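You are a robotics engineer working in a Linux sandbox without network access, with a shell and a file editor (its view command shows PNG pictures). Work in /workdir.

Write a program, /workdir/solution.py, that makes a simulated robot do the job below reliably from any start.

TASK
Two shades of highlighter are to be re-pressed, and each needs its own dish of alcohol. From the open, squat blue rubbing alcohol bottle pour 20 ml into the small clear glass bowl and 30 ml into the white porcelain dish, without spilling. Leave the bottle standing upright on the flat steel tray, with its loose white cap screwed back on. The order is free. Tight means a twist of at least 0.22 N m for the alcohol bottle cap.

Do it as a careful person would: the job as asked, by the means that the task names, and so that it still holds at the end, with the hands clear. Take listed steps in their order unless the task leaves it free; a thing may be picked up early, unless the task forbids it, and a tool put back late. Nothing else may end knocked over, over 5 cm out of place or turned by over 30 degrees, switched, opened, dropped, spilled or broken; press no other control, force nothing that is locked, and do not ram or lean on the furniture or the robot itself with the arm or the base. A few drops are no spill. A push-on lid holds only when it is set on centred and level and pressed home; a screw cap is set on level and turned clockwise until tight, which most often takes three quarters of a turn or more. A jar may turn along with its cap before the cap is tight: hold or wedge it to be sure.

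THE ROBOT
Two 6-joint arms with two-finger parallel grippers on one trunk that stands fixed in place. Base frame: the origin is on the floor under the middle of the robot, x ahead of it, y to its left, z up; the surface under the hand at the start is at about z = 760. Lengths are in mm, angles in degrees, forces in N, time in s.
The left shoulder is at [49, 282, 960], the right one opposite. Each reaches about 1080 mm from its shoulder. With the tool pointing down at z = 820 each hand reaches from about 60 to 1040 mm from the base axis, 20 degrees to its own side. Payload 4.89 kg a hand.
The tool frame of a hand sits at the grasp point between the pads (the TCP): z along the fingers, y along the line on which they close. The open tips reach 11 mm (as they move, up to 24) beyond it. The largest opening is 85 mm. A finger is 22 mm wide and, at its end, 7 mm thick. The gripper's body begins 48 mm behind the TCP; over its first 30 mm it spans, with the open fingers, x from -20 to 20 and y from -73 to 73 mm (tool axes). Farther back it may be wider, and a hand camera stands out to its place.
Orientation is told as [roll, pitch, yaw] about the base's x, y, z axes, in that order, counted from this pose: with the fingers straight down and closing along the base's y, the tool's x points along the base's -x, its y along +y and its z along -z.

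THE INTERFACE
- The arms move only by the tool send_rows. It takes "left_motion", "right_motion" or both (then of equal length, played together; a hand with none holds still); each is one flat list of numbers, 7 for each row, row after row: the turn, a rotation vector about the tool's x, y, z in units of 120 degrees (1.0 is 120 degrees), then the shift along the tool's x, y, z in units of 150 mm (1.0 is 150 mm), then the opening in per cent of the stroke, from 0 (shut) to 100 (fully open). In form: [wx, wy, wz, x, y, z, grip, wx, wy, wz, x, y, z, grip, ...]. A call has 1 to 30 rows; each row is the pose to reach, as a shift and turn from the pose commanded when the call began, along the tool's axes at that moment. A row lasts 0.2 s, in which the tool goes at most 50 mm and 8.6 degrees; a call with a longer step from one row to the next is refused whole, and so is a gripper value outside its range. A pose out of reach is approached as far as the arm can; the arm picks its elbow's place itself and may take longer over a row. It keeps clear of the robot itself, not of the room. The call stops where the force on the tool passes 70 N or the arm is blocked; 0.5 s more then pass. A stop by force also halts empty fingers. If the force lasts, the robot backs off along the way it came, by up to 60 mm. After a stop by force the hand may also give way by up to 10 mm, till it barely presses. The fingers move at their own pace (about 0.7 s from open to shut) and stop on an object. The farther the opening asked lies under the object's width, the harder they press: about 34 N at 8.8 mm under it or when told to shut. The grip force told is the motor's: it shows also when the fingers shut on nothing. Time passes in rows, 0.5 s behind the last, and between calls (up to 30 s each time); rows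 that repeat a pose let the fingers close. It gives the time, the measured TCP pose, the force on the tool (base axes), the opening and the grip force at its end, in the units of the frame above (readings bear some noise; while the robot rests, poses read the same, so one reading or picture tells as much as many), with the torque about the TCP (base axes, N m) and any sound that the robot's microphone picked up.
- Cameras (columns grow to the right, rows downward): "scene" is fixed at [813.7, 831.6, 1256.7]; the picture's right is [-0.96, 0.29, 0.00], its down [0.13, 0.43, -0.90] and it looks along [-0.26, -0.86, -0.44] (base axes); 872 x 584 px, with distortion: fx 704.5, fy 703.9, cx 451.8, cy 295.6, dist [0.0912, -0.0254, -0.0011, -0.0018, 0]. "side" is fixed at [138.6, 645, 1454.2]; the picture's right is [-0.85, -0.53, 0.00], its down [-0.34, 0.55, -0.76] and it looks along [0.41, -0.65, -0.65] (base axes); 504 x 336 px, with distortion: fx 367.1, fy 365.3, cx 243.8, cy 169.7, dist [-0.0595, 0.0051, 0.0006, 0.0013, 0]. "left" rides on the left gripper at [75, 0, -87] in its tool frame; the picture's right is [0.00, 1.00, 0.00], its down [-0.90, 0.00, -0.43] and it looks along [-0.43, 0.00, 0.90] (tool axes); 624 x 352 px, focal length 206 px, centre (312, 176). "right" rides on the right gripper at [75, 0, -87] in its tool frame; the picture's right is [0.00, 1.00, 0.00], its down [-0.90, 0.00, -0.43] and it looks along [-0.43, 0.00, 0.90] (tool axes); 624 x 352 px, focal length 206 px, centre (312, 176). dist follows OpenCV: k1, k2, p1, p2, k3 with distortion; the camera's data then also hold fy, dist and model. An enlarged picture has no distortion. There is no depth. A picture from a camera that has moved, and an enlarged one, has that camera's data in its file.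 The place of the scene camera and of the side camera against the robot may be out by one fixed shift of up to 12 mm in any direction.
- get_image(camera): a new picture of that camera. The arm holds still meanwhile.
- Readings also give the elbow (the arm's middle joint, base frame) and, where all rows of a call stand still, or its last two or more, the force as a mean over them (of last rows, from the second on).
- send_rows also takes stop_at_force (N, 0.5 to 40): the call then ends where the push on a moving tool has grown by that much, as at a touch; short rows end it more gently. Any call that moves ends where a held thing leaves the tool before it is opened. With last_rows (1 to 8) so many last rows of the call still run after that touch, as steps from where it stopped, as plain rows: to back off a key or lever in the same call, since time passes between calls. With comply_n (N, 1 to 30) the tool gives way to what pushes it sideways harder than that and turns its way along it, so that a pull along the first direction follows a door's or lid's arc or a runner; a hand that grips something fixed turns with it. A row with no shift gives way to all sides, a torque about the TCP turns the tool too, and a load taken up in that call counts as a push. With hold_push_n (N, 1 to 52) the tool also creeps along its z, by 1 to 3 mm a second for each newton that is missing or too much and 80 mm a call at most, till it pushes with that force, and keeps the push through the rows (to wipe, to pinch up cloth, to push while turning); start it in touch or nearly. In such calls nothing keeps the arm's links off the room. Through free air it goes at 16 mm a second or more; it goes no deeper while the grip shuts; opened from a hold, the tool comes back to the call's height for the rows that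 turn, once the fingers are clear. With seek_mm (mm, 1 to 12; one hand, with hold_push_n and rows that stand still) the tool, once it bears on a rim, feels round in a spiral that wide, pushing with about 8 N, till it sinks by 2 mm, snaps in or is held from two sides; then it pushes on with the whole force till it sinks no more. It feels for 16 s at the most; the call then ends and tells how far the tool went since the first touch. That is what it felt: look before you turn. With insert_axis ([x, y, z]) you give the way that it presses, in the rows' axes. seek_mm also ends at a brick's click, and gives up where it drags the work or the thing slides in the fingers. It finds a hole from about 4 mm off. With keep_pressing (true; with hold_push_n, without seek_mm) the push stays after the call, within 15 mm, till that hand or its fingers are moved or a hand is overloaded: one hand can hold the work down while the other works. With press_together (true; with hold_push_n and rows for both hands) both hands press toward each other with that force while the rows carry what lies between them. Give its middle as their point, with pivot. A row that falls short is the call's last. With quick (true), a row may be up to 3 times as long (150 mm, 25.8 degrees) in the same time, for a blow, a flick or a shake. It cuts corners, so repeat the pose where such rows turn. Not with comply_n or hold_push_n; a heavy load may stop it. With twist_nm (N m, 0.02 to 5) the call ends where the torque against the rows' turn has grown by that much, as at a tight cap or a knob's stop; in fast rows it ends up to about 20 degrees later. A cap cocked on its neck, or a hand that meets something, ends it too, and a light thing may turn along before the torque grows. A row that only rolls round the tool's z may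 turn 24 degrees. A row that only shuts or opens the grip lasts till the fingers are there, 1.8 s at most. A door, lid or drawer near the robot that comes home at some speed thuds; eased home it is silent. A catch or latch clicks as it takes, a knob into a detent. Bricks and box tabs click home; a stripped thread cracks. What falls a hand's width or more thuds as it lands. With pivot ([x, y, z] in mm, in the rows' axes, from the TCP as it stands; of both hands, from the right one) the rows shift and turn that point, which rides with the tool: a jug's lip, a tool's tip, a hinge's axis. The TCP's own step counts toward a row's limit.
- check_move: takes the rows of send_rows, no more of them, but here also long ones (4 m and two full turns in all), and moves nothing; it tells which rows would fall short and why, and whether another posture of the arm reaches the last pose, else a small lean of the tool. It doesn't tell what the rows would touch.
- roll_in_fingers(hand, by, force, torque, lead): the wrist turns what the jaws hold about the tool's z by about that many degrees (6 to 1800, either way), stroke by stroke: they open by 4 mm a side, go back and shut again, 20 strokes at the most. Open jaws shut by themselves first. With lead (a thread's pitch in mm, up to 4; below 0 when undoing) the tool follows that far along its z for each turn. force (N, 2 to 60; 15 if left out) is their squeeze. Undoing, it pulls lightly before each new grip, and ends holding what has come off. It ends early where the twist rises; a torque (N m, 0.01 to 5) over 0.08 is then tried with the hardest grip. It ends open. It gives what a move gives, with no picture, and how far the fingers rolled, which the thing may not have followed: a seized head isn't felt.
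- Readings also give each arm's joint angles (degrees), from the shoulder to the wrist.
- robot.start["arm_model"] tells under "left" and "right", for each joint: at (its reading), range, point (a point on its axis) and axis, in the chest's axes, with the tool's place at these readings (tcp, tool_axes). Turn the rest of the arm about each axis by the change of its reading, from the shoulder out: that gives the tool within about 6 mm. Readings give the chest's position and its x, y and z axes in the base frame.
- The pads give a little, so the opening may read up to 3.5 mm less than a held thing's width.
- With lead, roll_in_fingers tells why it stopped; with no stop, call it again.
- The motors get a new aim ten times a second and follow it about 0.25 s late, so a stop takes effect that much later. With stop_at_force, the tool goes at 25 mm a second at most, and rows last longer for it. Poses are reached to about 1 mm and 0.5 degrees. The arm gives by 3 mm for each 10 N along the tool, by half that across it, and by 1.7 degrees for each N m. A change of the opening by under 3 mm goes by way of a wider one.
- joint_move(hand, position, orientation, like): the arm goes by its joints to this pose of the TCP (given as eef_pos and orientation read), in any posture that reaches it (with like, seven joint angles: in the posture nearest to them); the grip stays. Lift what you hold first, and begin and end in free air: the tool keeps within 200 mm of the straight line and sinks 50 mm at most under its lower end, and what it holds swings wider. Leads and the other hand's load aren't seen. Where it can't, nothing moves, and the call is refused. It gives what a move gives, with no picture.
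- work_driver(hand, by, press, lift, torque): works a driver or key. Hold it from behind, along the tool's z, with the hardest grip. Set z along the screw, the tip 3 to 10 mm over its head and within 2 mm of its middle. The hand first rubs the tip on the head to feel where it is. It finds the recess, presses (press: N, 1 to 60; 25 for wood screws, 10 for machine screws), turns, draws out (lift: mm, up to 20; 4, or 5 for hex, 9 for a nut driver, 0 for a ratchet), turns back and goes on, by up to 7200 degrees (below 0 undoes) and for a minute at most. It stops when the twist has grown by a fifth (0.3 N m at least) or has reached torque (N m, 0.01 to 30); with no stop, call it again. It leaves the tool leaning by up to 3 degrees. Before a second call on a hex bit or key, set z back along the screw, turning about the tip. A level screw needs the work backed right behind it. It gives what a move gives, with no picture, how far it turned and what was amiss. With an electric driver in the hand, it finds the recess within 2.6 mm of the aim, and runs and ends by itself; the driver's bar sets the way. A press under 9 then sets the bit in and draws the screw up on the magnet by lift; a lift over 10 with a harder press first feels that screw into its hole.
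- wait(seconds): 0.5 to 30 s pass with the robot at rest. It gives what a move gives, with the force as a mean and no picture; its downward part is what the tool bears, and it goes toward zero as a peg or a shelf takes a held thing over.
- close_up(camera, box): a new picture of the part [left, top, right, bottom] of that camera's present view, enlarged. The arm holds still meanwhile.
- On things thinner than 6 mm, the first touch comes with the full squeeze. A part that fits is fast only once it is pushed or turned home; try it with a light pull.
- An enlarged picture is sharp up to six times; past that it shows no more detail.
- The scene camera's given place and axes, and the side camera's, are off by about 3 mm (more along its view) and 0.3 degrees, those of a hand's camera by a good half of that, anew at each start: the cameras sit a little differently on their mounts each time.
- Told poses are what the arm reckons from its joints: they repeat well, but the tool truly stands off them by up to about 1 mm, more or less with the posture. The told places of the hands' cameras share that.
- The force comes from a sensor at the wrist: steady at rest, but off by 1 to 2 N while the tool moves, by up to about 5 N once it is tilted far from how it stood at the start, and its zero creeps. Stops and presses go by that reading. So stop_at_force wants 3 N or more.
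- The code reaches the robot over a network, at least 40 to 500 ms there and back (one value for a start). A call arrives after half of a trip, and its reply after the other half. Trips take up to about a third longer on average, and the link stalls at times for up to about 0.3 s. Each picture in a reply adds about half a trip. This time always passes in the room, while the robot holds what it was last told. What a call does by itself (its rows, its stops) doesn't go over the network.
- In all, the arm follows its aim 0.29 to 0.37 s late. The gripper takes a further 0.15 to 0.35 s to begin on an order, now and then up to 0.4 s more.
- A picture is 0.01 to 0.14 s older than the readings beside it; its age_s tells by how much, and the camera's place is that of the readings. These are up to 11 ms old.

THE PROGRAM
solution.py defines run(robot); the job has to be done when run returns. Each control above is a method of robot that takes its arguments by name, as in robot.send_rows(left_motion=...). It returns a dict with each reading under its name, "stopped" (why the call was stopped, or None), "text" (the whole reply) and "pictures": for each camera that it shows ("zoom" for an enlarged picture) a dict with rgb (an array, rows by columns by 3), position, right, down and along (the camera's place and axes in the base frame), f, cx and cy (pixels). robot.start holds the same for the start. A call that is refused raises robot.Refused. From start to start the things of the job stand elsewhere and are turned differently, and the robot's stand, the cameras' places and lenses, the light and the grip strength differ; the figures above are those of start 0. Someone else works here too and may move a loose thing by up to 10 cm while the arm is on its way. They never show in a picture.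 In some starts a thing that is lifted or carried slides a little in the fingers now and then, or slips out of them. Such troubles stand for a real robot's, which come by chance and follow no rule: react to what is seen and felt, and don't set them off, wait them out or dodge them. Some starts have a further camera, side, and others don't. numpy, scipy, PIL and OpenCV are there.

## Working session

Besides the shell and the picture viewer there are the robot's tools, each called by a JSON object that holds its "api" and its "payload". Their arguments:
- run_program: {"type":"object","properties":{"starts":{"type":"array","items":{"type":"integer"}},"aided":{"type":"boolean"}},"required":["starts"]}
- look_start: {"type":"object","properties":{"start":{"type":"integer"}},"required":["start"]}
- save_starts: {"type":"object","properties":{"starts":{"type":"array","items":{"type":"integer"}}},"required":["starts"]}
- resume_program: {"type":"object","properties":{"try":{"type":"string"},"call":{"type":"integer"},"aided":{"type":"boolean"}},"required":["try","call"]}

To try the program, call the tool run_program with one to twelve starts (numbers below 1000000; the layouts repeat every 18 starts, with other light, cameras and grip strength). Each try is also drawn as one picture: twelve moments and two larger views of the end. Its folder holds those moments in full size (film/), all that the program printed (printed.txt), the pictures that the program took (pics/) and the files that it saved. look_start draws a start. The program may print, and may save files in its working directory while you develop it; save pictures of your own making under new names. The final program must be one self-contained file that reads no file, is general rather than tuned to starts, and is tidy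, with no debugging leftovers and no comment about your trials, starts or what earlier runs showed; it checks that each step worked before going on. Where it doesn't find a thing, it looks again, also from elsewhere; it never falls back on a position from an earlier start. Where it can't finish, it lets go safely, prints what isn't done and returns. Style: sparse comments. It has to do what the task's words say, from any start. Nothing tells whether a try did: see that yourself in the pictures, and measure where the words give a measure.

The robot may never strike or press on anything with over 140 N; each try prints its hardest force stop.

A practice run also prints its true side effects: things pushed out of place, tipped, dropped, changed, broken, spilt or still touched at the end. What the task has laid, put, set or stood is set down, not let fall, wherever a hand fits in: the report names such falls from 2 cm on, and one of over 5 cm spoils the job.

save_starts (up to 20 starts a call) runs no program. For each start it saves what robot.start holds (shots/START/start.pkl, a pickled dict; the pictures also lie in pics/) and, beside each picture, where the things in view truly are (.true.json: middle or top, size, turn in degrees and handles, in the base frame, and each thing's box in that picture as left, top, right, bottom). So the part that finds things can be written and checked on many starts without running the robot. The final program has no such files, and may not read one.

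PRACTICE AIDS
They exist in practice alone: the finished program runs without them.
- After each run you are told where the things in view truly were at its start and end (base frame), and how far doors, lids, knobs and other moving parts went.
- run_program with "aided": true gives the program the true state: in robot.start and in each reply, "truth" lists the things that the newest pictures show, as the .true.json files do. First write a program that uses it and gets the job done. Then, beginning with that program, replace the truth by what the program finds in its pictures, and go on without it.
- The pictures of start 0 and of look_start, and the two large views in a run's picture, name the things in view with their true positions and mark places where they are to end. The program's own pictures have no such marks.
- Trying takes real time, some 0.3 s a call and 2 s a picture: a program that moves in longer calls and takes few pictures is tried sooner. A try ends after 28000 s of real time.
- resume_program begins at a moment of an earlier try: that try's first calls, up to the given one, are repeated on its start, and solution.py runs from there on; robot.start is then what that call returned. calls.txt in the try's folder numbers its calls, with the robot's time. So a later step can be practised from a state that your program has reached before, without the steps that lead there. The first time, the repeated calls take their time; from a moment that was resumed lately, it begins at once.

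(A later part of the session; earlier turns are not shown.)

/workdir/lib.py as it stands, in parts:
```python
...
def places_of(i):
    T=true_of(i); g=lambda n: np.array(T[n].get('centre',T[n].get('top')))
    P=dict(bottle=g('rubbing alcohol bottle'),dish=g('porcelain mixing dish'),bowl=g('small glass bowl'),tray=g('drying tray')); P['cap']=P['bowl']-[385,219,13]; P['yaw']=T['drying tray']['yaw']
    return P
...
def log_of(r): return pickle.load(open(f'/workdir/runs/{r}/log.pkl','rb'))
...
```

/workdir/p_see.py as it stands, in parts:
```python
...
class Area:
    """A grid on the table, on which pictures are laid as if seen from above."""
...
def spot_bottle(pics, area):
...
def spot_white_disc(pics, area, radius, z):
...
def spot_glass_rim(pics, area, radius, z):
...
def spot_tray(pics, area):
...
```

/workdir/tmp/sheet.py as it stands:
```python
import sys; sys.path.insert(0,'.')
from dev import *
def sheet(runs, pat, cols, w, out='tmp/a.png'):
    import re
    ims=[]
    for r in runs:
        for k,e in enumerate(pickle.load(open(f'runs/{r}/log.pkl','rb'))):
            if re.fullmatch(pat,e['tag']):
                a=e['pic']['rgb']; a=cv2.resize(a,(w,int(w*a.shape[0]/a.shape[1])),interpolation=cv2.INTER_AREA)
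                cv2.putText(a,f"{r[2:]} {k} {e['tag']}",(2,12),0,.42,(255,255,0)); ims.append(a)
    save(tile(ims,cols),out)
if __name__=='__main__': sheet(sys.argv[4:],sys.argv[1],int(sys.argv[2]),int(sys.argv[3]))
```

{"api": "run_program", "payload": {"starts": [20,21,22,23,26,27,28,29,31,32,33,35], "aided": true}}

```text
start 20: the program ran to its end; ended at 10 s after 16 calls; force stops 0; side effects: none; picture: runs/013_start20/film.png
truly, at the start (base frame, mm): rubbing alcohol bottle middle [557.0, 29.0, 811.0], turned -72.0 degrees; small glass bowl middle [945.0, 149.0, 781.0], turned -90.0 degrees; porcelain mixing dish middle [617.0, -284.0, 775.0], turned -124.0 degrees; drying tray top [597.0, 420.0, 761.0], turned 62.0 degrees; alcohol bottle cap middle [560.0, -70.0, 768.0], turned -90.0 degrees; drying tray middle [597.0, 420.0, 764.0], turned 62.0 degrees; pan tamper middle [850.0, -295.0, 789.0], turned -75.0 degrees; lipstick cap middle [835.0, 235.0, 775.0], turned 86.0 degrees; paper towel middle [823.0, -155.0, 761.0], its own corners [[802.0, -77.0, 764.0], [747.0, -183.0, 760.0], [845.0, -233.0, 760.0], [899.0, -127.0, 761.0]], 100% lying open; silicone applicator brush middle [842.0, 269.0, 769.0], turned 0.0 degrees; makeup spatula middle [836.0, 285.0, 767.0], turned -1.0 degrees; peach highlighter pan middle [792.0, 104.0, 771.0], turned -87.0 degrees; lipstick middle [869.0, 232.0, 775.0], turned 86.0 degrees; copper highlighter pan middle [823.0, 106.0, 771.0], turned -87.0 degrees; ribbed hand towel middle [848.0, 150.0, 763.0], its own corners [[705.0, 323.0, 763.0], [715.0, -26.0, 763.0], [974.0, -38.0, 763.0], [970.0, 333.0, 763.0]], 100% lying open
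truly, at the end (base frame, mm): rubbing alcohol bottle middle [557.0, 29.0, 811.0], turned -72.0 degrees; small glass bowl middle [945.0, 149.0, 781.0], turned -90.0 degrees; porcelain mixing dish middle [617.0, -284.0, 775.0], turned -124.0 degrees; drying tray top [597.0, 420.0, 761.0], turned 62.0 degrees; peach highlighter pan middle [792.0, 104.0, 771.0], turned -87.0 degrees; copper highlighter pan middle [823.0, 106.0, 771.0], turned -87.0 degrees; highlighter palette middle [838.0, 107.0, 770.0], turned -87.0 degrees; bronze highlighter pan middle [853.0, 108.0, 771.0], turned -87.0 degrees; paper towel middle [823.0, -155.0, 761.0], its own corners [[802.0, -77.0, 764.0], [747.0, -183.0, 760.0], [845.0, -233.0, 760.0], [899.0, -127.0, 761.0]], 100% lying open; lipstick cap middle [835.0, 235.0, 775.0], turned 86.0 degrees; ribbed hand towel middle [848.0, 150.0, 763.0], its own corners [[705.0, 323.0, 763.0], [715.0, -26.0, 763.0], [974.0, -38.0, 763.0], [970.0, 333.0, 763.0]], 100% lying open; lipstick middle [869.0, 232.0, 775.0], turned 86.0 degrees; champagne highlighter pan middle [883.0, 109.0, 771.0], turned -87.0 degrees; sticky note middle [816.0, 34.0, 773.0], its own corners [[778.0, 69.0, 774.0], [781.0, -4.0, 772.0], [854.0, -1.0, 772.0], [851.0, 73.0, 774.0]], 100% lying open; palette lid middle [841.0, 42.0, 770.0], turned to 180.0 degrees (shut 0.0, open 180.0); silicone applicator brush middle [842.0, 269.0, 769.0], turned 0.0 degrees
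truly, parts that move: palette lid turns from 0 (shut) to 180 (open) degrees: 180 at the start, 180 to 180 on the way, 180 at the end

start 21: the program ran to its end; ended at 11 s after 16 calls; force stops 0; side effects: none; picture: runs/013_start21/film.png
truly, at the start (base frame, mm): rubbing alcohol bottle middle [646.0, 4.0, 811.0], turned 130.0 degrees; small glass bowl middle [945.0, 149.0, 781.0], turned -90.0 degrees; porcelain mixing dish middle [547.0, -187.0, 775.0], turned -14.0 degrees; drying tray top [562.0, 228.0, 761.0], turned 72.0 degrees; pan tamper middle [850.0, -295.0, 789.0], turned -75.0 degrees; drying tray middle [562.0, 228.0, 764.0], turned 72.0 degrees; paper towel middle [823.0, -155.0, 761.0], its own corners [[802.0, -77.0, 764.0], [747.0, -183.0, 760.0], [845.0, -233.0, 760.0], [899.0, -127.0, 761.0]], 100% lying open; alcohol bottle cap middle [560.0, -70.0, 768.0], turned -90.0 degrees; sponge middle [740.0, -550.0, 776.0]; powder compact middle [950.0, -320.0, 764.0], turned -82.0 degrees; compact lid middle [988.0, -315.0, 792.0], turned to 110.0 degrees (shut 0.0, open 110.0); compact lid middle [980.0, -225.0, 771.0], turned to -0.0 degrees (shut 0.0, open 110.0); lipstick cap middle [835.0, 235.0, 775.0], turned 86.0 degrees; silicone applicator brush middle [842.0, 269.0, 769.0], turned 0.0 degrees; powder compact middle [980.0, -225.0, 764.0], turned -96.0 degrees; makeup spatula middle [836.0, 285.0, 767.0], turned -1.0 degrees
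truly, at the end (base frame, mm): rubbing alcohol bottle middle [646.0, 4.0, 811.0], turned 130.0 degrees; small glass bowl middle [945.0, 149.0, 781.0], turned -90.0 degrees; porcelain mixing dish middle [547.0, -187.0, 775.0], turned -14.0 degrees; drying tray top [562.0, 228.0, 761.0], turned 72.0 degrees; peach highlighter pan middle [792.0, 104.0, 771.0], turned -87.0 degrees; copper highlighter pan middle [823.0, 106.0, 771.0], turned -87.0 degrees; highlighter palette middle [838.0, 107.0, 770.0], turned -87.0 degrees; bronze highlighter pan middle [853.0, 108.0, 771.0], turned -87.0 degrees; paper towel middle [823.0, -155.0, 761.0], its own corners [[802.0, -77.0, 764.0], [747.0, -183.0, 760.0], [845.0, -233.0, 760.0], [899.0, -127.0, 761.0]], 100% lying open; lipstick cap middle [835.0, 235.0, 775.0], turned 86.0 degrees; ribbed hand towel middle [848.0, 150.0, 763.0], its own corners [[705.0, 323.0, 763.0], [715.0, -26.0, 763.0], [974.0, -38.0, 763.0], [970.0, 333.0, 763.0]], 100% lying open; lipstick middle [869.0, 232.0, 775.0], turned 86.0 degrees; champagne highlighter pan middle [883.0, 109.0, 771.0], turned -87.0 degrees; sticky note middle [816.0, 34.0, 773.0], its own corners [[778.0, 69.0, 774.0], [781.0, -4.0, 772.0], [854.0, -1.0, 772.0], [851.0, 73.0, 774.0]], 100% lying open; palette lid middle [841.0, 42.0, 770.0], turned to 180.0 degrees (shut 0.0, open 180.0); silicone applicator brush middle [842.0, 269.0, 769.0], turned 0.0 degrees
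truly, parts that move: compact lid turns from 0 (shut) to 110 (open) degrees: 110 at the start, 110 to 110 on the way, 110 at the end; compact lid turns from 0 (shut) to 110 (open) degrees: -0 at the start, -0 to -0 on the way, -0 at the end; dial turns from 0 (shut) to 355 (open) degrees: 0 at the start, 0 to 0 on the way, 0 at the end; palette lid turns from 0 (shut) to 180 (open) degrees: 180 at the start, 180 to 180 on the way, 180 at the end

start 22: the program ran to its end; ended at 11 s after 16 calls; force stops 0; side effects: none; picture: runs/013_start22/film.png
truly, at the start (base frame, mm): rubbing alcohol bottle middle [416.0, -97.0, 811.0], turned 36.0 degrees; small glass bowl middle [895.0, 99.0, 781.0], turned -90.0 degrees; porcelain mixing dish middle [496.0, -265.0, 775.0], turned -107.0 degrees; drying tray top [452.0, 194.0, 761.0], turned -171.0 degrees; pan tamper middle [800.0, -345.0, 789.0], turned -75.0 degrees; alcohol bottle cap middle [510.0, -120.0, 768.0], turned -90.0 degrees; paper towel middle [773.0, -205.0, 761.0], its own corners [[752.0, -127.0, 764.0], [697.0, -233.0, 760.0], [795.0, -283.0, 760.0], [849.0, -177.0, 761.0]], 100% lying open; drying tray middle [452.0, 194.0, 764.0], turned -171.0 degrees; sticky note middle [766.0, -16.0, 773.0], its own corners [[728.0, 19.0, 774.0], [731.0, -54.0, 772.0], [804.0, -51.0, 772.0], [801.0, 23.0, 774.0]], 100% lying open; powder compact middle [900.0, -370.0, 764.0], turned -82.0 degrees; peach highlighter pan middle [742.0, 54.0, 771.0], turned -87.0 degrees; compact lid middle [938.0, -365.0, 792.0], turned to 110.0 degrees (shut 0.0, open 110.0); compact lid middle [930.0, -275.0, 771.0], turned to -0.0 degrees (shut 0.0, open 110.0); sponge middle [690.0, -600.0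, 776.0]; powder compact middle [930.0, -275.0, 764.0], turned -96.0 degrees; lipstick cap middle [785.0, 185.0, 775.0], turned 86.0 degrees
truly, at the end (base frame, mm): rubbing alcohol bottle middle [416.0, -97.0, 811.0], turned 36.0 degrees; small glass bowl middle [895.0, 99.0, 781.0], turned -90.0 degrees; porcelain mixing dish middle [496.0, -265.0, 775.0], turned -107.0 degrees; drying tray top [452.0, 194.0, 761.0], turned -171.0 degrees; lipstick cap middle [785.0, 185.0, 775.0], turned 86.0 degrees; lipstick middle [819.0, 182.0, 775.0], turned 86.0 degrees; pigment pot lid middle [878.0, 160.0, 781.0], turned -90.0 degrees; silicone applicator brush middle [792.0, 219.0, 769.0], turned 0.0 degrees; ribbed hand towel middle [798.0, 100.0, 763.0], its own corners [[655.0, 273.0, 763.0], [665.0, -76.0, 763.0], [924.0, -88.0, 763.0], [920.0, 283.0, 763.0]], 100% lying open; paper towel middle [773.0, -205.0, 761.0], its own corners [[752.0, -127.0, 764.0], [697.0, -233.0, 760.0], [795.0, -283.0, 760.0], [849.0, -177.0, 761.0]], 100% lying open; small pigment pot middle [878.0, 160.0, 774.0], turned -90.0 degrees; makeup spatula middle [786.0, 235.0, 767.0], turned -1.0 degrees; copper highlighter pan middle [773.0, 56.0, 771.0], turned -87.0 degrees; bronze highlighter pan middle [803.0, 58.0, 771.0], turned -87.0 degrees; highlighter palette middle [788.0, 57.0, 770.0], turned -87.0 degrees; peach highlighter pan middle [742.0, 54.0, 771.0], turned -87.0 degrees
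truly, parts that move: compact lid turns from 0 (shut) to 110 (open) degrees: 110 at the start, 110 to 110 on the way, 110 at the end; compact lid turns from 0 (shut) to 110 (open) degrees: -0 at the start, -0 to -0 on the way, -0 at the end; palette lid turns from 0 (shut) to 180 (open) degrees: 180 at the start, 180 to 180 on the way, 180 at the end

start 23: the program ran to its end; ended at 16 s after 16 calls; force stops 0; side effects: none; picture: runs/013_start23/film.png
truly, at the start (base frame, mm): rubbing alcohol bottle middle [348.0, -1.0, 811.0], turned -157.0 degrees; small glass bowl middle [795.0, 49.0, 781.0], turned -90.0 degrees; porcelain mixing dish middle [343.0, -251.0, 775.0], turned -111.0 degrees; drying tray top [417.0, 263.0, 761.0], turned -89.0 degrees; lipstick cap middle [685.0, 135.0, 775.0], turned 86.0 degrees; alcohol bottle cap middle [410.0, -170.0, 768.0], turned -90.0 degrees; silicone applicator brush middle [692.0, 169.0, 769.0], turned 0.0 degrees; makeup spatula middle [685.0, 185.0, 767.0], turned -1.0 degrees; lipstick middle [719.0, 132.0, 775.0], turned 86.0 degrees; peach highlighter pan middle [642.0, 4.0, 771.0], turned -87.0 degrees; drying tray middle [417.0, 263.0, 764.0], turned -89.0 degrees; paper towel middle [673.0, -255.0, 761.0], its own corners [[652.0, -177.0, 764.0], [597.0, -283.0, 760.0], [695.0, -333.0, 760.0], [749.0, -227.0, 761.0]], 100% lying open; copper highlighter pan middle [673.0, 6.0, 771.0], turned -87.0 degrees; ribbed hand towel middle [698.0, 50.0, 763.0], its own corners [[555.0, 223.0, 763.0], [565.0, -126.0, 763.0], [824.0, -138.0, 763.0], [820.0, 233.0, 763.0]], 100% lying open; highlighter palette middle [688.0, 7.0, 770.0], turned -87.0 degrees; bronze highlighter pan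 middle [703.0, 8.0, 771.0], turned -87.0 degrees
truly, at the end (base frame, mm): rubbing alcohol bottle middle [348.0, -1.0, 811.0], turned -157.0 degrees; small glass bowl middle [795.0, 49.0, 781.0], turned -90.0 degrees; porcelain mixing dish middle [343.0, -251.0, 775.0], turned -111.0 degrees; drying tray top [417.0, 263.0, 761.0], turned -89.0 degrees; pigment pot lid middle [778.0, 110.0, 781.0], turned -90.0 degrees; small pigment pot middle [778.0, 110.0, 774.0], turned -90.0 degrees; lipstick middle [719.0, 132.0, 775.0], turned 86.0 degrees; cut gift card middle [798.0, -101.0, 766.0], turned 52.0 degrees; lipstick cap middle [685.0, 135.0, 775.0], turned 86.0 degrees; compact lid middle [861.0, -209.0, 771.0], turned to -0.0 degrees (shut 0.0, open 110.0); sticky note middle [718.0, -63.0, 773.0], its own corners [[679.0, -28.0, 774.0], [683.0, -102.0, 772.0], [757.0, -97.0, 772.0], [752.0, -24.0, 775.0]], 100% lying open; silicone applicator brush middle [692.0, 169.0, 769.0], turned 0.0 degrees; makeup spatula middle [685.0, 185.0, 767.0], turned -1.0 degrees; powder compact middle [861.0, -209.0, 764.0], turned -93.0 degrees; palette lid middle [691.0, -58.0, 770.0], turned to 180.0 degrees (shut 0.0, open 180.0); sticky note middle [666.0, -66.0, 773.0], its own corners [[628.0, -31.0, 774.0], [631.0, -104.0, 772.0], [704.0, -101.0, 772.0], [701.0, -27.0, 774.0]], 100% lying open
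truly, parts that move: palette lid turns from 0 (shut) to 180 (open) degrees: 180 at the start, 180 to 180 on the way, 180 at the end; compact lid turns from 0 (shut) to 110 (open) degrees: -0 at the start, -0 to -0 on the way, -0 at the end

start 26: the program ran to its end; ended at 11 s after 16 calls; force stops 0; side effects: none; picture: runs/013_start26/film.png
truly, at the start (base frame, mm): rubbing alcohol bottle middle [591.0, -99.0, 811.0], turned 13.0 degrees; small glass bowl middle [895.0, -1.0, 781.0], turned -90.0 degrees; porcelain mixing dish middle [628.0, -443.0, 775.0], turned -20.0 degrees; drying tray top [516.0, 59.0, 761.0], turned 87.0 degrees; pan tamper middle [800.0, -445.0, 789.0], turned -75.0 degrees; paper towel middle [773.0, -305.0, 761.0], its own corners [[752.0, -227.0, 764.0], [697.0, -333.0, 760.0], [795.0, -383.0, 760.0], [849.0, -277.0, 761.0]], 100% lying open; alcohol bottle cap middle [510.0, -220.0, 768.0], turned -90.0 degrees; drying tray middle [516.0, 59.0, 764.0], turned 87.0 degrees; powder compact middle [900.0, -470.0, 764.0], turned -82.0 degrees; compact lid middle [930.0, -375.0, 771.0], turned to -0.0 degrees (shut 0.0, open 110.0); sticky note middle [766.0, -116.0, 773.0], its own corners [[728.0, -81.0, 774.0], [731.0, -154.0, 772.0], [804.0, -151.0, 772.0], [801.0, -77.0, 774.0]], 100% lying open; compact lid middle [938.0, -465.0, 792.0], turned to 110.0 degrees (shut 0.0, open 110.0); powder compact middle [930.0, -375.0, 764.0], turned -96.0 degrees; palette lid middle [791.0, -108.0, 770.0], turned to 180.0 degrees (shut 0.0, open 180.0); sticky note middle [818.0, -113.0, 773.0], its own corners [[779.0, -79.0, 774.0], [783.0, -152.0, 772.0], [857.0, -147.0, 772.0], [852.0, -74.0, 775.0]],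 100% lying open; sponge middle [690.0, -700.0, 776.0]
truly, at the end (base frame, mm): rubbing alcohol bottle middle [591.0, -99.0, 811.0], turned 13.0 degrees; small glass bowl middle [895.0, -1.0, 781.0], turned -90.0 degrees; porcelain mixing dish middle [628.0, -443.0, 775.0], turned -20.0 degrees; drying tray top [516.0, 59.0, 761.0], turned 87.0 degrees; sticky note middle [766.0, -116.0, 773.0], its own corners [[728.0, -81.0, 774.0], [731.0, -154.0, 772.0], [804.0, -151.0, 772.0], [801.0, -77.0, 774.0]], 100% lying open; sticky note middle [818.0, -113.0, 773.0], its own corners [[779.0, -79.0, 774.0], [783.0, -152.0, 772.0], [857.0, -147.0, 772.0], [852.0, -74.0, 775.0]], 100% lying open; lipstick cap middle [785.0, 85.0, 775.0], turned 86.0 degrees; silicone applicator brush middle [792.0, 119.0, 769.0], turned 0.0 degrees; palette lid middle [791.0, -108.0, 770.0], turned to 180.0 degrees (shut 0.0, open 180.0); makeup spatula middle [785.0, 135.0, 767.0], turned -1.0 degrees; lipstick middle [819.0, 82.0, 775.0], turned 86.0 degrees; pigment pot lid middle [878.0, 60.0, 781.0], turned -90.0 degrees; copper highlighter pan middle [773.0, -44.0, 771.0], turned -87.0 degrees; bronze highlighter pan middle [803.0, -42.0, 771.0], turned -87.0 degrees; peach highlighter pan middle [742.0, -46.0, 771.0], turned -87.0 degrees; highlighter palette middle [788.0, -43.0, 770.0], turned -87.0 degrees
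truly, parts that move: compact lid turns from 0 (shut) to 110 (open) degrees: -0 at the start, -0 to -0 on the way, -0 at the end; compact lid turns from 0 (shut) to 110 (open) degrees: 110 at the start, 110 to 110 on the way, 110 at the end; palette lid turns from 0 (shut) to 180 (open) degrees: 180 at the start, 180 to 180 on the way, 180 at the end

start 27: the program ran to its end; ended at 11 s after 16 calls; force stops 0; side effects: none; picture: runs/013_start27/film.png
truly, at the start (base frame, mm): rubbing alcohol bottle middle [508.0, -282.0, 811.0], turned -73.0 degrees; small glass bowl middle [795.0, 50.0, 781.0], turned -90.0 degrees; porcelain mixing dish middle [440.0, -473.0, 775.0], turned -25.0 degrees; drying tray top [352.0, 8.0, 761.0], turned -102.0 degrees; pan tamper middle [700.0, -395.0, 789.0], turned -75.0 degrees; sponge middle [590.0, -650.0, 776.0]; drying tray middle [352.0, 8.0, 764.0], turned -102.0 degrees; peach highlighter pan middle [642.0, 5.0, 771.0], turned -87.0 degrees; alcohol bottle cap middle [410.0, -170.0, 768.0], turned -90.0 degrees; copper highlighter pan middle [673.0, 6.0, 771.0], turned -87.0 degrees; sticky note middle [666.0, -66.0, 773.0], its own corners [[628.0, -31.0, 774.0], [631.0, -104.0, 772.0], [704.0, -101.0, 772.0], [701.0, -27.0, 774.0]], 100% lying open; highlighter palette middle [688.0, 7.0, 770.0], turned -87.0 degrees; dial middle [750.0, -680.0, 808.0], turned to 0.0 degrees (shut 0.0, open 355.0); palette lid middle [691.0, -58.0, 770.0], turned to 180.0 degrees (shut 0.0, open 180.0); bronze highlighter pan middle [703.0, 8.0, 771.0], turned -87.0 degrees; ribbed hand towel middle [698.0, 50.0, 763.0], its own corners [[555.0, 223.0, 763.0], [565.0, -126.0, 763.0], [824.0, -138.0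, 763.0], [820.0, 234.0, 763.0]], 100% lying open
truly, at the end (base frame, mm): rubbing alcohol bottle middle [508.0, -282.0, 811.0], turned -73.0 degrees; small glass bowl middle [795.0, 50.0, 781.0], turned -90.0 degrees; porcelain mixing dish middle [440.0, -473.0, 775.0], turned -25.0 degrees; drying tray top [352.0, 8.0, 761.0], turned -102.0 degrees; pigment pot lid middle [778.0, 110.0, 781.0], turned -90.0 degrees; small pigment pot middle [778.0, 110.0, 774.0], turned -90.0 degrees; lipstick middle [719.0, 133.0, 775.0], turned 86.0 degrees; cut gift card middle [798.0, -101.0, 766.0], turned 52.0 degrees; lipstick cap middle [685.0, 135.0, 775.0], turned 86.0 degrees; silicone applicator brush middle [692.0, 169.0, 769.0], turned 0.0 degrees; compact lid middle [861.0, -209.0, 771.0], turned to -0.0 degrees (shut 0.0, open 110.0); sticky note middle [718.0, -63.0, 773.0], its own corners [[679.0, -28.0, 774.0], [683.0, -102.0, 772.0], [757.0, -97.0, 772.0], [752.0, -24.0, 775.0]], 100% lying open; makeup spatula middle [685.0, 185.0, 767.0], turned -1.0 degrees; powder compact middle [861.0, -209.0, 764.0], turned -93.0 degrees; palette lid middle [691.0, -58.0, 770.0], turned to 180.0 degrees (shut 0.0, open 180.0); sticky note middle [666.0, -66.0, 773.0], its own corners [[628.0, -31.0, 774.0], [631.0, -104.0, 772.0], [704.0, -101.0, 772.0], [701.0, -27.0, 774.0]], 100% lying open
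truly, parts that move: dial turns from 0 (shut) to 355 (open) degrees: 0 at the start, 0 to 0 on the way, 0 at the end; palette lid turns from 0 (shut) to 180 (open) degrees: 180 at the start, 180 to 180 on the way, 180 at the end; compact lid turns from 0 (shut) to 110 (open) degrees: -0 at the start, -0 to -0 on the way, -0 at the end

start 28: the program ran to its end; ended at 10 s after 16 calls; force stops 0; side effects: none; picture: runs/013_start28/film.png
truly, at the start (base frame, mm): rubbing alcohol bottle middle [570.0, -76.0, 811.0], turned -79.0 degrees; small glass bowl middle [895.0, 49.0, 781.0], turned -90.0 degrees; porcelain mixing dish middle [719.0, -437.0, 775.0], turned 72.0 degrees; drying tray top [549.0, 376.0, 761.0], turned 34.0 degrees; pan tamper middle [800.0, -395.0, 789.0], turned -75.0 degrees; lipstick cap middle [785.0, 135.0, 775.0], turned 86.0 degrees; silicone applicator brush middle [792.0, 169.0, 769.0], turned 0.0 degrees; makeup spatula middle [785.0, 185.0, 767.0], turned -1.0 degrees; paper towel middle [773.0, -255.0, 761.0], its own corners [[752.0, -177.0, 764.0], [697.0, -283.0, 760.0], [795.0, -333.0, 760.0], [849.0, -227.0, 761.0]], 100% lying open; lipstick middle [819.0, 132.0, 775.0], turned 86.0 degrees; drying tray middle [549.0, 376.0, 764.0], turned 34.0 degrees; sponge middle [690.0, -650.0, 776.0]; powder compact middle [900.0, -420.0, 764.0], turned -82.0 degrees; peach highlighter pan middle [742.0, 4.0, 771.0], turned -87.0 degrees; ribbed hand towel middle [798.0, 50.0, 763.0], its own corners [[655.0, 223.0, 763.0], [665.0, -126.0, 763.0], [924.0, -138.0, 763.0], [920.0, 233.0, 763.0]], 100% lying open; compact lid middle [938.0, -415.0, 792.0], turned to 110.0 degrees (shut 0.0, open 110.0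)
truly, at the end (base frame, mm): rubbing alcohol bottle middle [570.0, -76.0, 811.0], turned -79.0 degrees; small glass bowl middle [895.0, 49.0, 781.0], turned -90.0 degrees; porcelain mixing dish middle [719.0, -437.0, 775.0], turned 72.0 degrees; drying tray top [549.0, 376.0, 761.0], turned 34.0 degrees; lipstick cap middle [785.0, 135.0, 775.0], turned 86.0 degrees; lipstick middle [819.0, 132.0, 775.0], turned 86.0 degrees; silicone applicator brush middle [792.0, 169.0, 769.0], turned 0.0 degrees; makeup spatula middle [785.0, 185.0, 767.0], turned -1.0 degrees; pigment pot lid middle [878.0, 110.0, 781.0], turned -90.0 degrees; sticky note middle [766.0, -66.0, 773.0], its own corners [[728.0, -31.0, 774.0], [731.0, -104.0, 772.0], [804.0, -101.0, 772.0], [801.0, -27.0, 774.0]], 100% lying open; sticky note middle [818.0, -63.0, 773.0], its own corners [[779.0, -29.0, 774.0], [783.0, -102.0, 772.0], [857.0, -97.0, 772.0], [852.0, -24.0, 775.0]], 100% lying open; palette lid middle [791.0, -58.0, 770.0], turned to 180.0 degrees (shut 0.0, open 180.0); small pigment pot middle [878.0, 110.0, 774.0], turned -90.0 degrees; ribbed hand towel middle [798.0, 50.0, 763.0], its own corners [[655.0, 223.0, 763.0], [665.0, -126.0, 763.0], [924.0, -138.0, 763.0], [920.0, 233.0, 763.0]], 100% lying open; paper towel middle [773.0, -255.0, 761.0], its own corners [[752.0, -177.0, 764.0], [697.0, -283.0, 760.0], [795.0, -333.0, 760.0], [849.0, -227.0, 761.0]], 100% lying open; cut gift card middle [898.0, -101.0, 766.0], turned 52.0 degrees
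truly, parts that move: compact lid turns from 0 (shut) to 110 (open) degrees: 110 at the start, 110 to 110 on the way, 110 at the end; compact lid turns from 0 (shut) to 110 (open) degrees: 110 at the start, 110 to 110 on the way, 110 at the end; compact lid turns from 0 (shut) to 110 (open) degrees: -0 at the start, -0 to -0 on the way, -0 at the end; dial turns from 0 (shut) to 355 (open) degrees: 0 at the start, 0 to 0 on the way, 0 at the end; palette lid turns from 0 (shut) to 180 (open) degrees: 180 at the start, 180 to 180 on the way, 180 at the end

start 29: the program ran to its end; ended at 11 s after 16 calls; force stops 0; side effects: none; picture: runs/013_start29/film.png
truly, at the start (base frame, mm): rubbing alcohol bottle middle [548.0, 75.0, 811.0], turned 15.0 degrees; small glass bowl middle [945.0, 199.0, 781.0], turned -90.0 degrees; porcelain mixing dish middle [651.0, -53.0, 775.0], turned -78.0 degrees; drying tray top [606.0, 242.0, 761.0], turned -87.0 degrees; alcohol bottle cap middle [560.0, -20.0, 768.0], turned -90.0 degrees; drying tray middle [606.0, 242.0, 764.0], turned -87.0 degrees; paper towel middle [823.0, -105.0, 761.0], its own corners [[802.0, -27.0, 764.0], [747.0, -133.0, 760.0], [845.0, -183.0, 760.0], [899.0, -77.0, 761.0]], 100% lying open; pan tamper middle [850.0, -245.0, 789.0], turned -75.0 degrees; sticky note middle [816.0, 84.0, 773.0], its own corners [[778.0, 119.0, 774.0], [781.0, 46.0, 772.0], [854.0, 49.0, 772.0], [851.0, 123.0, 774.0]], 100% lying open
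truly, at the end (base frame, mm): rubbing alcohol bottle middle [548.0, 75.0, 811.0], turned 15.0 degrees; small glass bowl middle [945.0, 199.0, 781.0], turned -90.0 degrees; porcelain mixing dish middle [651.0, -53.0, 775.0], turned -78.0 degrees; drying tray top [606.0, 242.0, 761.0], turned -87.0 degrees; peach highlighter pan middle [792.0, 154.0, 771.0], turned -87.0 degrees; copper highlighter pan middle [823.0, 156.0, 771.0], turned -87.0 degrees; sticky note middle [816.0, 84.0, 773.0], its own corners [[778.0, 119.0, 774.0], [781.0, 46.0, 772.0], [854.0, 49.0, 772.0], [851.0, 123.0, 774.0]], 100% lying open; highlighter palette middle [838.0, 157.0, 770.0], turned -87.0 degrees; bronze highlighter pan middle [853.0, 158.0, 771.0], turned -87.0 degrees; pan tamper middle [850.0, -245.0, 789.0], turned -75.0 degrees; palette lid middle [841.0, 92.0, 770.0], turned to 180.0 degrees (shut 0.0, open 180.0); paper towel middle [823.0, -105.0, 761.0], its own corners [[802.0, -27.0, 764.0], [747.0, -133.0, 760.0], [845.0, -183.0, 760.0], [899.0, -77.0, 761.0]], 100% lying open; sticky note middle [868.0, 87.0, 773.0], its own corners [[829.0, 121.0, 774.0], [833.0, 48.0, 772.0], [907.0, 53.0, 772.0], [902.0, 126.0, 775.0]], 100% lying open; champagne highlighter pan middle [883.0, 159.0, 771.0], turned -87.0 degrees; ribbed hand towel middle [848.0, 200.0, 763.0], its own corners [[705.0, 373.0, 763.0], [715.0, 24.0, 763.0], [974.0, 12.0, 763.0], [970.0, 383.0, 763.0]], 100% lying open; lipstick cap middle [835.0, 285.0, 775.0], turned 86.0 degrees
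truly, parts that move: palette lid turns from 0 (shut) to 180 (open) degrees: 180 at the start, 180 to 180 on the way, 180 at the end

start 31: the program ran to its end; ended at 12 s after 16 calls; force stops 0; side effects: none; picture: runs/013_start31/film.png
truly, at the start (base frame, mm): rubbing alcohol bottle middle [455.0, -306.0, 811.0], turned -102.0 degrees; small glass bowl middle [845.0, -1.0, 781.0], turned -90.0 degrees; porcelain mixing dish middle [586.0, -421.0, 775.0], turned 0.0 degrees; drying tray top [399.0, 151.0, 761.0], turned -33.0 degrees; alcohol bottle cap middle [460.0, -220.0, 768.0], turned -90.0 degrees; pan tamper middle [750.0, -445.0, 789.0], turned -75.0 degrees; drying tray middle [399.0, 151.0, 764.0], turned -33.0 degrees; paper towel middle [723.0, -305.0, 761.0], its own corners [[702.0, -227.0, 764.0], [647.0, -333.0, 760.0], [745.0, -383.0, 760.0], [799.0, -277.0, 761.0]], 100% lying open; peach highlighter pan middle [692.0, -46.0, 771.0], turned -87.0 degrees; sponge middle [640.0, -700.0, 776.0]; copper highlighter pan middle [723.0, -44.0, 771.0], turned -87.0 degrees; lipstick cap middle [735.0, 85.0, 775.0], turned 86.0 degrees; sticky note middle [716.0, -116.0, 773.0], its own corners [[678.0, -81.0, 774.0], [681.0, -154.0, 772.0], [754.0, -151.0, 772.0], [751.0, -77.0, 774.0]], 100% lying open; highlighter palette middle [738.0, -43.0, 770.0], turned -87.0 degrees; ribbed hand towel middle [748.0, 0.0, 763.0], its own corners [[605.0, 173.0, 763.0], [615.0, -176.0, 763.0], [874.0, -188.0, 763.0], [870.0, 183.0, 763.0]], 100% lying open; bronze highlighter pan middle [753.0, -42.0, 771.0], turned -87.0 degrees
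truly, at the end (base frame, mm): rubbing alcohol bottle middle [455.0, -306.0, 811.0], turned -102.0 degrees; small glass bowl middle [845.0, -1.0, 781.0], turned -90.0 degrees; porcelain mixing dish middle [586.0, -421.0, 775.0], turned 0.0 degrees; drying tray top [399.0, 151.0, 761.0], turned -33.0 degrees; sticky note middle [768.0, -113.0, 773.0], its own corners [[729.0, -79.0, 774.0], [733.0, -152.0, 772.0], [807.0, -147.0, 772.0], [802.0, -74.0, 775.0]], 100% lying open; lipstick middle [769.0, 82.0, 775.0], turned 86.0 degrees; palette lid middle [741.0, -108.0, 770.0], turned to 180.0 degrees (shut 0.0, open 180.0); sticky note middle [716.0, -116.0, 773.0], its own corners [[678.0, -81.0, 774.0], [681.0, -154.0, 772.0], [754.0, -151.0, 772.0], [751.0, -77.0, 774.0]], 100% lying open; pigment pot lid middle [828.0, 60.0, 781.0], turned -90.0 degrees; silicone applicator brush middle [742.0, 119.0, 769.0], turned 0.0 degrees; lipstick cap middle [735.0, 85.0, 775.0], turned 86.0 degrees; makeup spatula middle [735.0, 135.0, 767.0], turned -1.0 degrees; cut gift card middle [848.0, -151.0, 766.0], turned 52.0 degrees; small pigment pot middle [828.0, 60.0, 774.0], turned -90.0 degrees; champagne highlighter pan middle [783.0, -41.0, 771.0], turned -87.0 degrees; bronze highlighter pan middle [753.0, -42.0, 771.0], turned -87.0 degrees
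truly, parts that move: palette lid turns from 0 (shut) to 180 (open) degrees: 180 at the start, 180 to 180 on the way, 180 at the end

start 32: the program ran to its end; ended at 12 s after 16 calls; force stops 0; side effects: none; picture: runs/013_start32/film.png
truly, at the start (base frame, mm): rubbing alcohol bottle middle [667.0, -140.0, 811.0], turned -158.0 degrees; small glass bowl middle [995.0, 0.0, 781.0], turned -90.0 degrees; porcelain mixing dish middle [636.0, -302.0, 775.0], turned -13.0 degrees; drying tray top [629.0, 58.0, 761.0], turned 142.0 degrees; alcohol bottle cap middle [610.0, -220.0, 768.0], turned -90.0 degrees; drying tray middle [629.0, 58.0, 764.0], turned 142.0 degrees; lipstick cap middle [885.0, 85.0, 775.0], turned 86.0 degrees; silicone applicator brush middle [892.0, 119.0, 769.0], turned 0.0 degrees; makeup spatula middle [885.0, 135.0, 767.0], turned -1.0 degrees; peach highlighter pan middle [842.0, -45.0, 771.0], turned -87.0 degrees; lipstick middle [919.0, 83.0, 775.0], turned 86.0 degrees; copper highlighter pan middle [873.0, -44.0, 771.0], turned -87.0 degrees; ribbed hand towel middle [898.0, 0.0, 763.0], its own corners [[755.0, 173.0, 763.0], [765.0, -176.0, 763.0], [1024.0, -188.0, 763.0], [1020.0, 184.0, 763.0]], 100% lying open
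truly, at the end (base frame, mm): rubbing alcohol bottle middle [667.0, -140.0, 811.0], turned -158.0 degrees; small glass bowl middle [995.0, 0.0, 781.0], turned -90.0 degrees; porcelain mixing dish middle [636.0, -302.0, 775.0], turned -13.0 degrees; drying tray top [629.0, 58.0, 761.0], turned 142.0 degrees; sticky note middle [866.0, -116.0, 773.0], its own corners [[828.0, -81.0, 774.0], [831.0, -154.0, 772.0], [904.0, -151.0, 772.0], [901.0, -77.0, 774.0]], 100% lying open; lipstick cap middle [885.0, 85.0, 775.0], turned 86.0 degrees; silicone applicator brush middle [892.0, 119.0, 769.0], turned 0.0 degrees; makeup spatula middle [885.0, 135.0, 767.0], turned -1.0 degrees; palette lid middle [891.0, -108.0, 770.0], turned to 180.0 degrees (shut 0.0, open 180.0); peach highlighter pan middle [842.0, -45.0, 771.0], turned -87.0 degrees; sticky note middle [918.0, -113.0, 773.0], its own corners [[879.0, -78.0, 774.0], [883.0, -152.0, 772.0], [957.0, -147.0, 772.0], [952.0, -74.0, 775.0]], 100% lying open; copper highlighter pan middle [873.0, -44.0, 771.0], turned -87.0 degrees; lipstick middle [919.0, 83.0, 775.0], turned 86.0 degrees; highlighter palette middle [888.0, -43.0, 770.0], turned -87.0 degrees; bronze highlighter pan middle [903.0, -42.0, 771.0], turned -87.0 degrees; alcohol bottle cap middle [610.0, -220.0, 768.0], turned -90.0 degrees
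truly, parts that move: palette lid turns from 0 (shut) to 180 (open) degrees: 180 at the start, 180 to 180 on the way, 180 at the end

start 33: the program ran to its end; ended at 11 s after 16 calls; force stops 0; side effects: none; picture: runs/013_start33/film.png
truly, at the start (base frame, mm): rubbing alcohol bottle middle [653.0, -63.0, 811.0], turned 5.0 degrees; small glass bowl middle [945.0, 99.0, 781.0], turned -90.0 degrees; porcelain mixing dish middle [520.0, -391.0, 775.0], turned -150.0 degrees; drying tray top [594.0, 419.0, 761.0], turned 93.0 degrees; alcohol bottle cap middle [560.0, -120.0, 768.0], turned -90.0 degrees; lipstick cap middle [835.0, 185.0, 775.0], turned 86.0 degrees; peach highlighter pan middle [792.0, 54.0, 771.0], turned -87.0 degrees; silicone applicator brush middle [842.0, 219.0, 769.0], turned 0.0 degrees; makeup spatula middle [836.0, 235.0, 767.0], turned -1.0 degrees; drying tray middle [594.0, 419.0, 764.0], turned 93.0 degrees; copper highlighter pan middle [823.0, 56.0, 771.0], turned -87.0 degrees; lipstick middle [869.0, 182.0, 775.0], turned 86.0 degrees; ribbed hand towel middle [848.0, 100.0, 763.0], its own corners [[705.0, 273.0, 763.0], [715.0, -76.0, 763.0], [974.0, -88.0, 763.0], [970.0, 283.0, 763.0]], 100% lying open; highlighter palette middle [838.0, 57.0, 770.0], turned -87.0 degrees; bronze highlighter pan middle [853.0, 58.0, 771.0], turned -87.0 degrees; sticky note middle [816.0, -16.0, 773.0], its own corners [[778.0, 19.0, 774.0], [781.0, -54.0, 772.0], [854.0, -51.0, 772.0], [851.0, 23.0, 774.0]], 100% lying open
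truly, at the end (base frame, mm): rubbing alcohol bottle middle [653.0, -63.0, 811.0], turned 5.0 degrees; small glass bowl middle [945.0, 99.0, 781.0], turned -90.0 degrees; porcelain mixing dish middle [520.0, -391.0, 775.0], turned -150.0 degrees; drying tray top [594.0, 419.0, 761.0], turned 93.0 degrees; lipstick cap middle [835.0, 185.0, 775.0], turned 86.0 degrees; lipstick middle [869.0, 182.0, 775.0], turned 86.0 degrees; silicone applicator brush middle [842.0, 219.0, 769.0], turned 0.0 degrees; peach highlighter pan middle [792.0, 54.0, 771.0], turned -87.0 degrees; paper towel middle [823.0, -205.0, 761.0], its own corners [[802.0, -127.0, 764.0], [747.0, -233.0, 760.0], [845.0, -283.0, 760.0], [899.0, -177.0, 761.0]], 100% lying open; copper highlighter pan middle [823.0, 56.0, 771.0], turned -87.0 degrees; ribbed hand towel middle [848.0, 100.0, 763.0], its own corners [[705.0, 273.0, 763.0], [715.0, -76.0, 763.0], [974.0, -88.0, 763.0], [970.0, 283.0, 763.0]], 100% lying open; makeup spatula middle [836.0, 235.0, 767.0], turned -1.0 degrees; highlighter palette middle [838.0, 57.0, 770.0], turned -87.0 degrees; bronze highlighter pan middle [853.0, 58.0, 771.0], turned -87.0 degrees; pigment pot lid middle [928.0, 160.0, 781.0], turned -90.0 degrees; sticky note middle [816.0, -16.0, 773.0], its own corners [[778.0, 19.0, 774.0], [781.0, -54.0, 772.0], [854.0, -51.0, 772.0], [851.0, 23.0, 774.0]], 100% lying open

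start 35: the program ran to its end; ended at 14 s after 16 calls; force stops 0; side effects: none; picture: runs/013_start35/film.png
truly, at the start (base frame, mm): rubbing alcohol bottle middle [360.0, -12.0, 811.0], turned 177.0 degrees; small glass bowl middle [795.0, 99.0, 781.0], turned -90.0 degrees; porcelain mixing dish middle [523.0, -459.0, 775.0], turned -164.0 degrees; drying tray top [490.0, 387.0, 761.0], turned -91.0 degrees; alcohol bottle cap middle [410.0, -120.0, 768.0], turned -90.0 degrees; paper towel middle [673.0, -205.0, 761.0], its own corners [[652.0, -127.0, 764.0], [597.0, -233.0, 760.0], [695.0, -283.0, 760.0], [749.0, -177.0, 761.0]], 100% lying open; pan tamper middle [700.0, -345.0, 789.0], turned -75.0 degrees; lipstick cap middle [685.0, 185.0, 775.0], turned 86.0 degrees; silicone applicator brush middle [692.0, 219.0, 769.0], turned 0.0 degrees; peach highlighter pan middle [642.0, 54.0, 771.0], turned -87.0 degrees; makeup spatula middle [686.0, 235.0, 767.0], turned -1.0 degrees; sticky note middle [666.0, -16.0, 773.0], its own corners [[628.0, 19.0, 774.0], [631.0, -54.0, 772.0], [704.0, -51.0, 772.0], [701.0, 23.0, 774.0]], 100% lying open; lipstick middle [719.0, 182.0, 775.0], turned 86.0 degrees; copper highlighter pan middle [673.0, 56.0, 771.0], turned -87.0 degrees; ribbed hand towel middle [698.0, 100.0, 763.0], its own corners [[555.0, 273.0, 763.0], [565.0, -76.0, 763.0], [824.0, -88.0, 763.0], [820.0, 283.0, 763.0]], 100% lying open; highlighter palette middle [688.0, 57.0, 770.0], turned -87.0 degrees
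truly, at the end (base frame, mm): rubbing alcohol bottle middle [360.0, -12.0, 811.0], turned 177.0 degrees; small glass bowl middle [795.0, 99.0, 781.0], turned -90.0 degrees; porcelain mixing dish middle [523.0, -459.0, 775.0], turned -164.0 degrees; drying tray top [490.0, 387.0, 761.0], turned -91.0 degrees; pigment pot lid middle [778.0, 160.0, 781.0], turned -90.0 degrees; small pigment pot middle [778.0, 160.0, 774.0], turned -90.0 degrees; lipstick middle [719.0, 182.0, 775.0], turned 86.0 degrees; compact lid middle [861.0, -159.0, 771.0], turned to -0.0 degrees (shut 0.0, open 110.0); lipstick cap middle [685.0, 185.0, 775.0], turned 86.0 degrees; powder compact middle [861.0, -159.0, 764.0], turned -93.0 degrees; champagne highlighter pan middle [733.0, 59.0, 771.0], turned -87.0 degrees; cut gift card middle [798.0, -51.0, 766.0], turned 52.0 degrees; ribbed hand towel middle [698.0, 100.0, 763.0], its own corners [[555.0, 273.0, 763.0], [565.0, -76.0, 763.0], [824.0, -88.0, 763.0], [820.0, 283.0, 763.0]], 100% lying open; silicone applicator brush middle [692.0, 219.0, 769.0], turned 0.0 degrees; bronze highlighter pan middle [703.0, 58.0, 771.0], turned -87.0 degrees; makeup spatula middle [686.0, 235.0, 767.0], turned -1.0 degrees
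truly, parts that move: palette lid turns from 0 (shut) to 180 (open) degrees: 180 at the start, 180 to 180 on the way, 180 at the end; compact lid turns from 0 (shut) to 110 (open) degrees: -0 at the start, -0 to -0 on the way, -0 at the end
```

```bash
cd /workdir && cat > tmp/t13.py <<'EOF'
import sys,glob; sys.path.insert(0,'.')
from lib import *
def crop(p): return dict(p,rgb=p['rgb'][:205])
def second(scores,area,T):
    ranked=np.sort(np.nan_to_num(scores),0)
    return ranked
class A2(Area):
    def best(s,scores,z):
        s.scores=np.array(scores); s.z=z
        v=np.ma.masked_invalid(s.scores)
        ranked=np.sort(np.nan_to_num(scores),0)
        s.score=ranked[-2:].mean(0) if len(scores)>1 else ranked[0]
        at=np.unravel_index(s.score.argmax(),s.score.shape)
        return np.array([s.x[at],s.y[at],z]),s.score[at]
    def tell(s,T):
        d=np.hypot(s.x-T[0],s.y-T[1]); near=np.where(d<15,s.score,-9); far=np.where(d>40,s.score,-9)
        i=np.unravel_index(near.argmax(),d.shape); j=np.unravel_index(far.argmax(),d.shape)
        return f'({s.x[i]-T[0]:3.0f},{s.y[i]-T[1]:3.0f}) {near.max():.2f}/{far.max():.2f}'
for r in sorted(glob.glob('runs/013_*')):
    r=r[5:]; L=log_of(r); pics=[crop(e['pic']) for e in L if e['tag']=='survey']; zs=[e['pic'] for e in L if e['tag']=='zoom']; P=places_of(int(r.split('start')[1])%18)
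    t=time.time(); A=A2((240,-620),(1140,620),2.0); B=A2((240,-620),(1140,620),3.0); out=[]
    spot_bottle(pics,B); out.append('bottle '+B.tell(P['bottle']))
    spot_white_disc(pics,A,39.5,791); out.append('dish '+A.tell(P['dish']))
    spot_white_disc(pics,A,17,776); out.append('cap '+A.tell(P['cap']))
    spot_glass_rim(pics,A,31,798); out.append('bowl '+A.tell(P['bowl']))
    Z=A2((540,-400),(1140,400),1.0); spot_glass_rim(zs,Z,31,798); out.append('zoom '+Z.tell(P['bowl']))
    p,yaw,sc=spot_tray(pics,Area((200,-620),(1140,620),4.0)); out.append(f'tray {(p-P["tray"])[:2]} {(yaw-P["yaw"]+90)%180-90:.0f} {sc:.2f}')
    print(r[4:],' | '.join(out),'%.1fs'%(time.time()-t))
EOF
python3 tmp/t13.py; python3 tmp/sheet.py 'survey|zoom' 5 380 013_start23 013_start32
```

```text
start20 bottle (  1,  2) 0.70/0.10 | dish (  1,  2) 0.61/0.10 | cap (  2,  0) 1.15/0.33 | bowl ( -5, -3) 0.27/0.34 | zoom ( -2, -2) 0.39/0.22 | tray [3. 0.] -2 0.91 16.2s
start21 bottle ( -1,  0) 0.79/0.19 | dish ( -1, -1) 0.94/0.10 | cap (  0, -2) 1.14/0.27 | bowl ( -1, -3) 0.33/0.41 | zoom ( -1, -1) 0.46/0.22 | tray [-2.  0.] -2 0.87 16.4s
start22 bottle (  1,  8) 0.52/0.42 | dish ( -2,  3) 0.87/0.09 | cap (  0, -1) 1.26/0.30 | bowl ( -3, -2) 0.39/0.34 | zoom ( -2,  0) 0.55/0.27 | tray [0. 2.] 1 0.95 16.2s
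start23 bottle ( -3, -1) 0.53/0.06 | dish ( -1,  5) 0.65/0.12 | cap ( -2,  2) 1.09/0.31 | bowl (  1,  1) 0.34/0.35 | zoom (  0,  1) 0.43/0.20 | tray [-1.  1.] -1 0.95 16.3s
start26 bottle (  0, 10) 0.48/0.56 | dish ( -2, -1) 0.50/0.12 | cap ( -2, -1) 1.19/0.27 | bowl ( -5, -2) 0.40/0.30 | zoom ( -5, -3) 0.47/0.27 | tray [0. 1.] 3 0.94 16.6s
start27 bottle ( -1, 13) 0.46/0.23 | dish ( -2,  5) 0.50/0.06 | cap (  0,  2) 1.11/0.28 | bowl ( -1,  1) 0.33/0.30 | zoom ( -2,  0) 0.41/0.18 | tray [0. 4.] 2 0.92 17.6s
start28 bottle ( -3,  2) 0.66/0.35 | dish (  1,  1) 0.43/0.14 | cap (  2,  0) 1.22/0.28 | bowl ( -1,  1) 0.39/0.28 | zoom ( -1,  1) 0.50/0.24 | tray [-1.  0.] 1 0.91 18.4s
start29 bottle (  1,  4) 0.74/0.17 | dish ( -1,  1) 0.87/0.12 | cap (  0,  0) 1.20/0.32 | bowl ( -1, -5) 0.26/0.36 | zoom ( -1, -3) 0.26/0.32 | tray [2. 2.] 2 0.80 18.2s
start31 bottle (  4,  7) 0.27/0.15 | dish (  0, -1) 0.84/0.07 | cap ( -2, -1) 1.05/0.25 | bowl ( -1,  0) 0.30/0.35 | zoom ( -3,  1) 0.43/0.32 | tray [-3.  1.] -2 0.79 17.8s
start32 bottle ( -1,  6) 0.59/0.00 | dish (  0,  0) 0.52/0.07 | cap (  0, -1) 1.13/0.25 | bowl ( -5,  0) 0.36/0.30 | zoom ( -4,  1) 0.54/0.22 | tray [-1.  2.] -2 0.90 17.7s
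start33 bottle (  1,  4) 0.43/0.34 | dish ( -2,  1) 0.74/0.09 | cap (  0,  0) 1.18/0.31 | bowl ( -5, -3) 0.34/0.38 | zoom ( -2, -2) 0.52/0.22 | tray [-2. -3.] 2 0.92 17.3s
start35 bottle ( -3,  1) 0.49/0.00 | dish ( -1,  1) 0.99/0.13 | cap ( -2,  0) 1.08/0.27 | bowl (  1, -3) 0.37/0.33 | zoom ( -1, -1) 0.32/0.25 | tray [2. 1.] 1 0.94 17.0s
```

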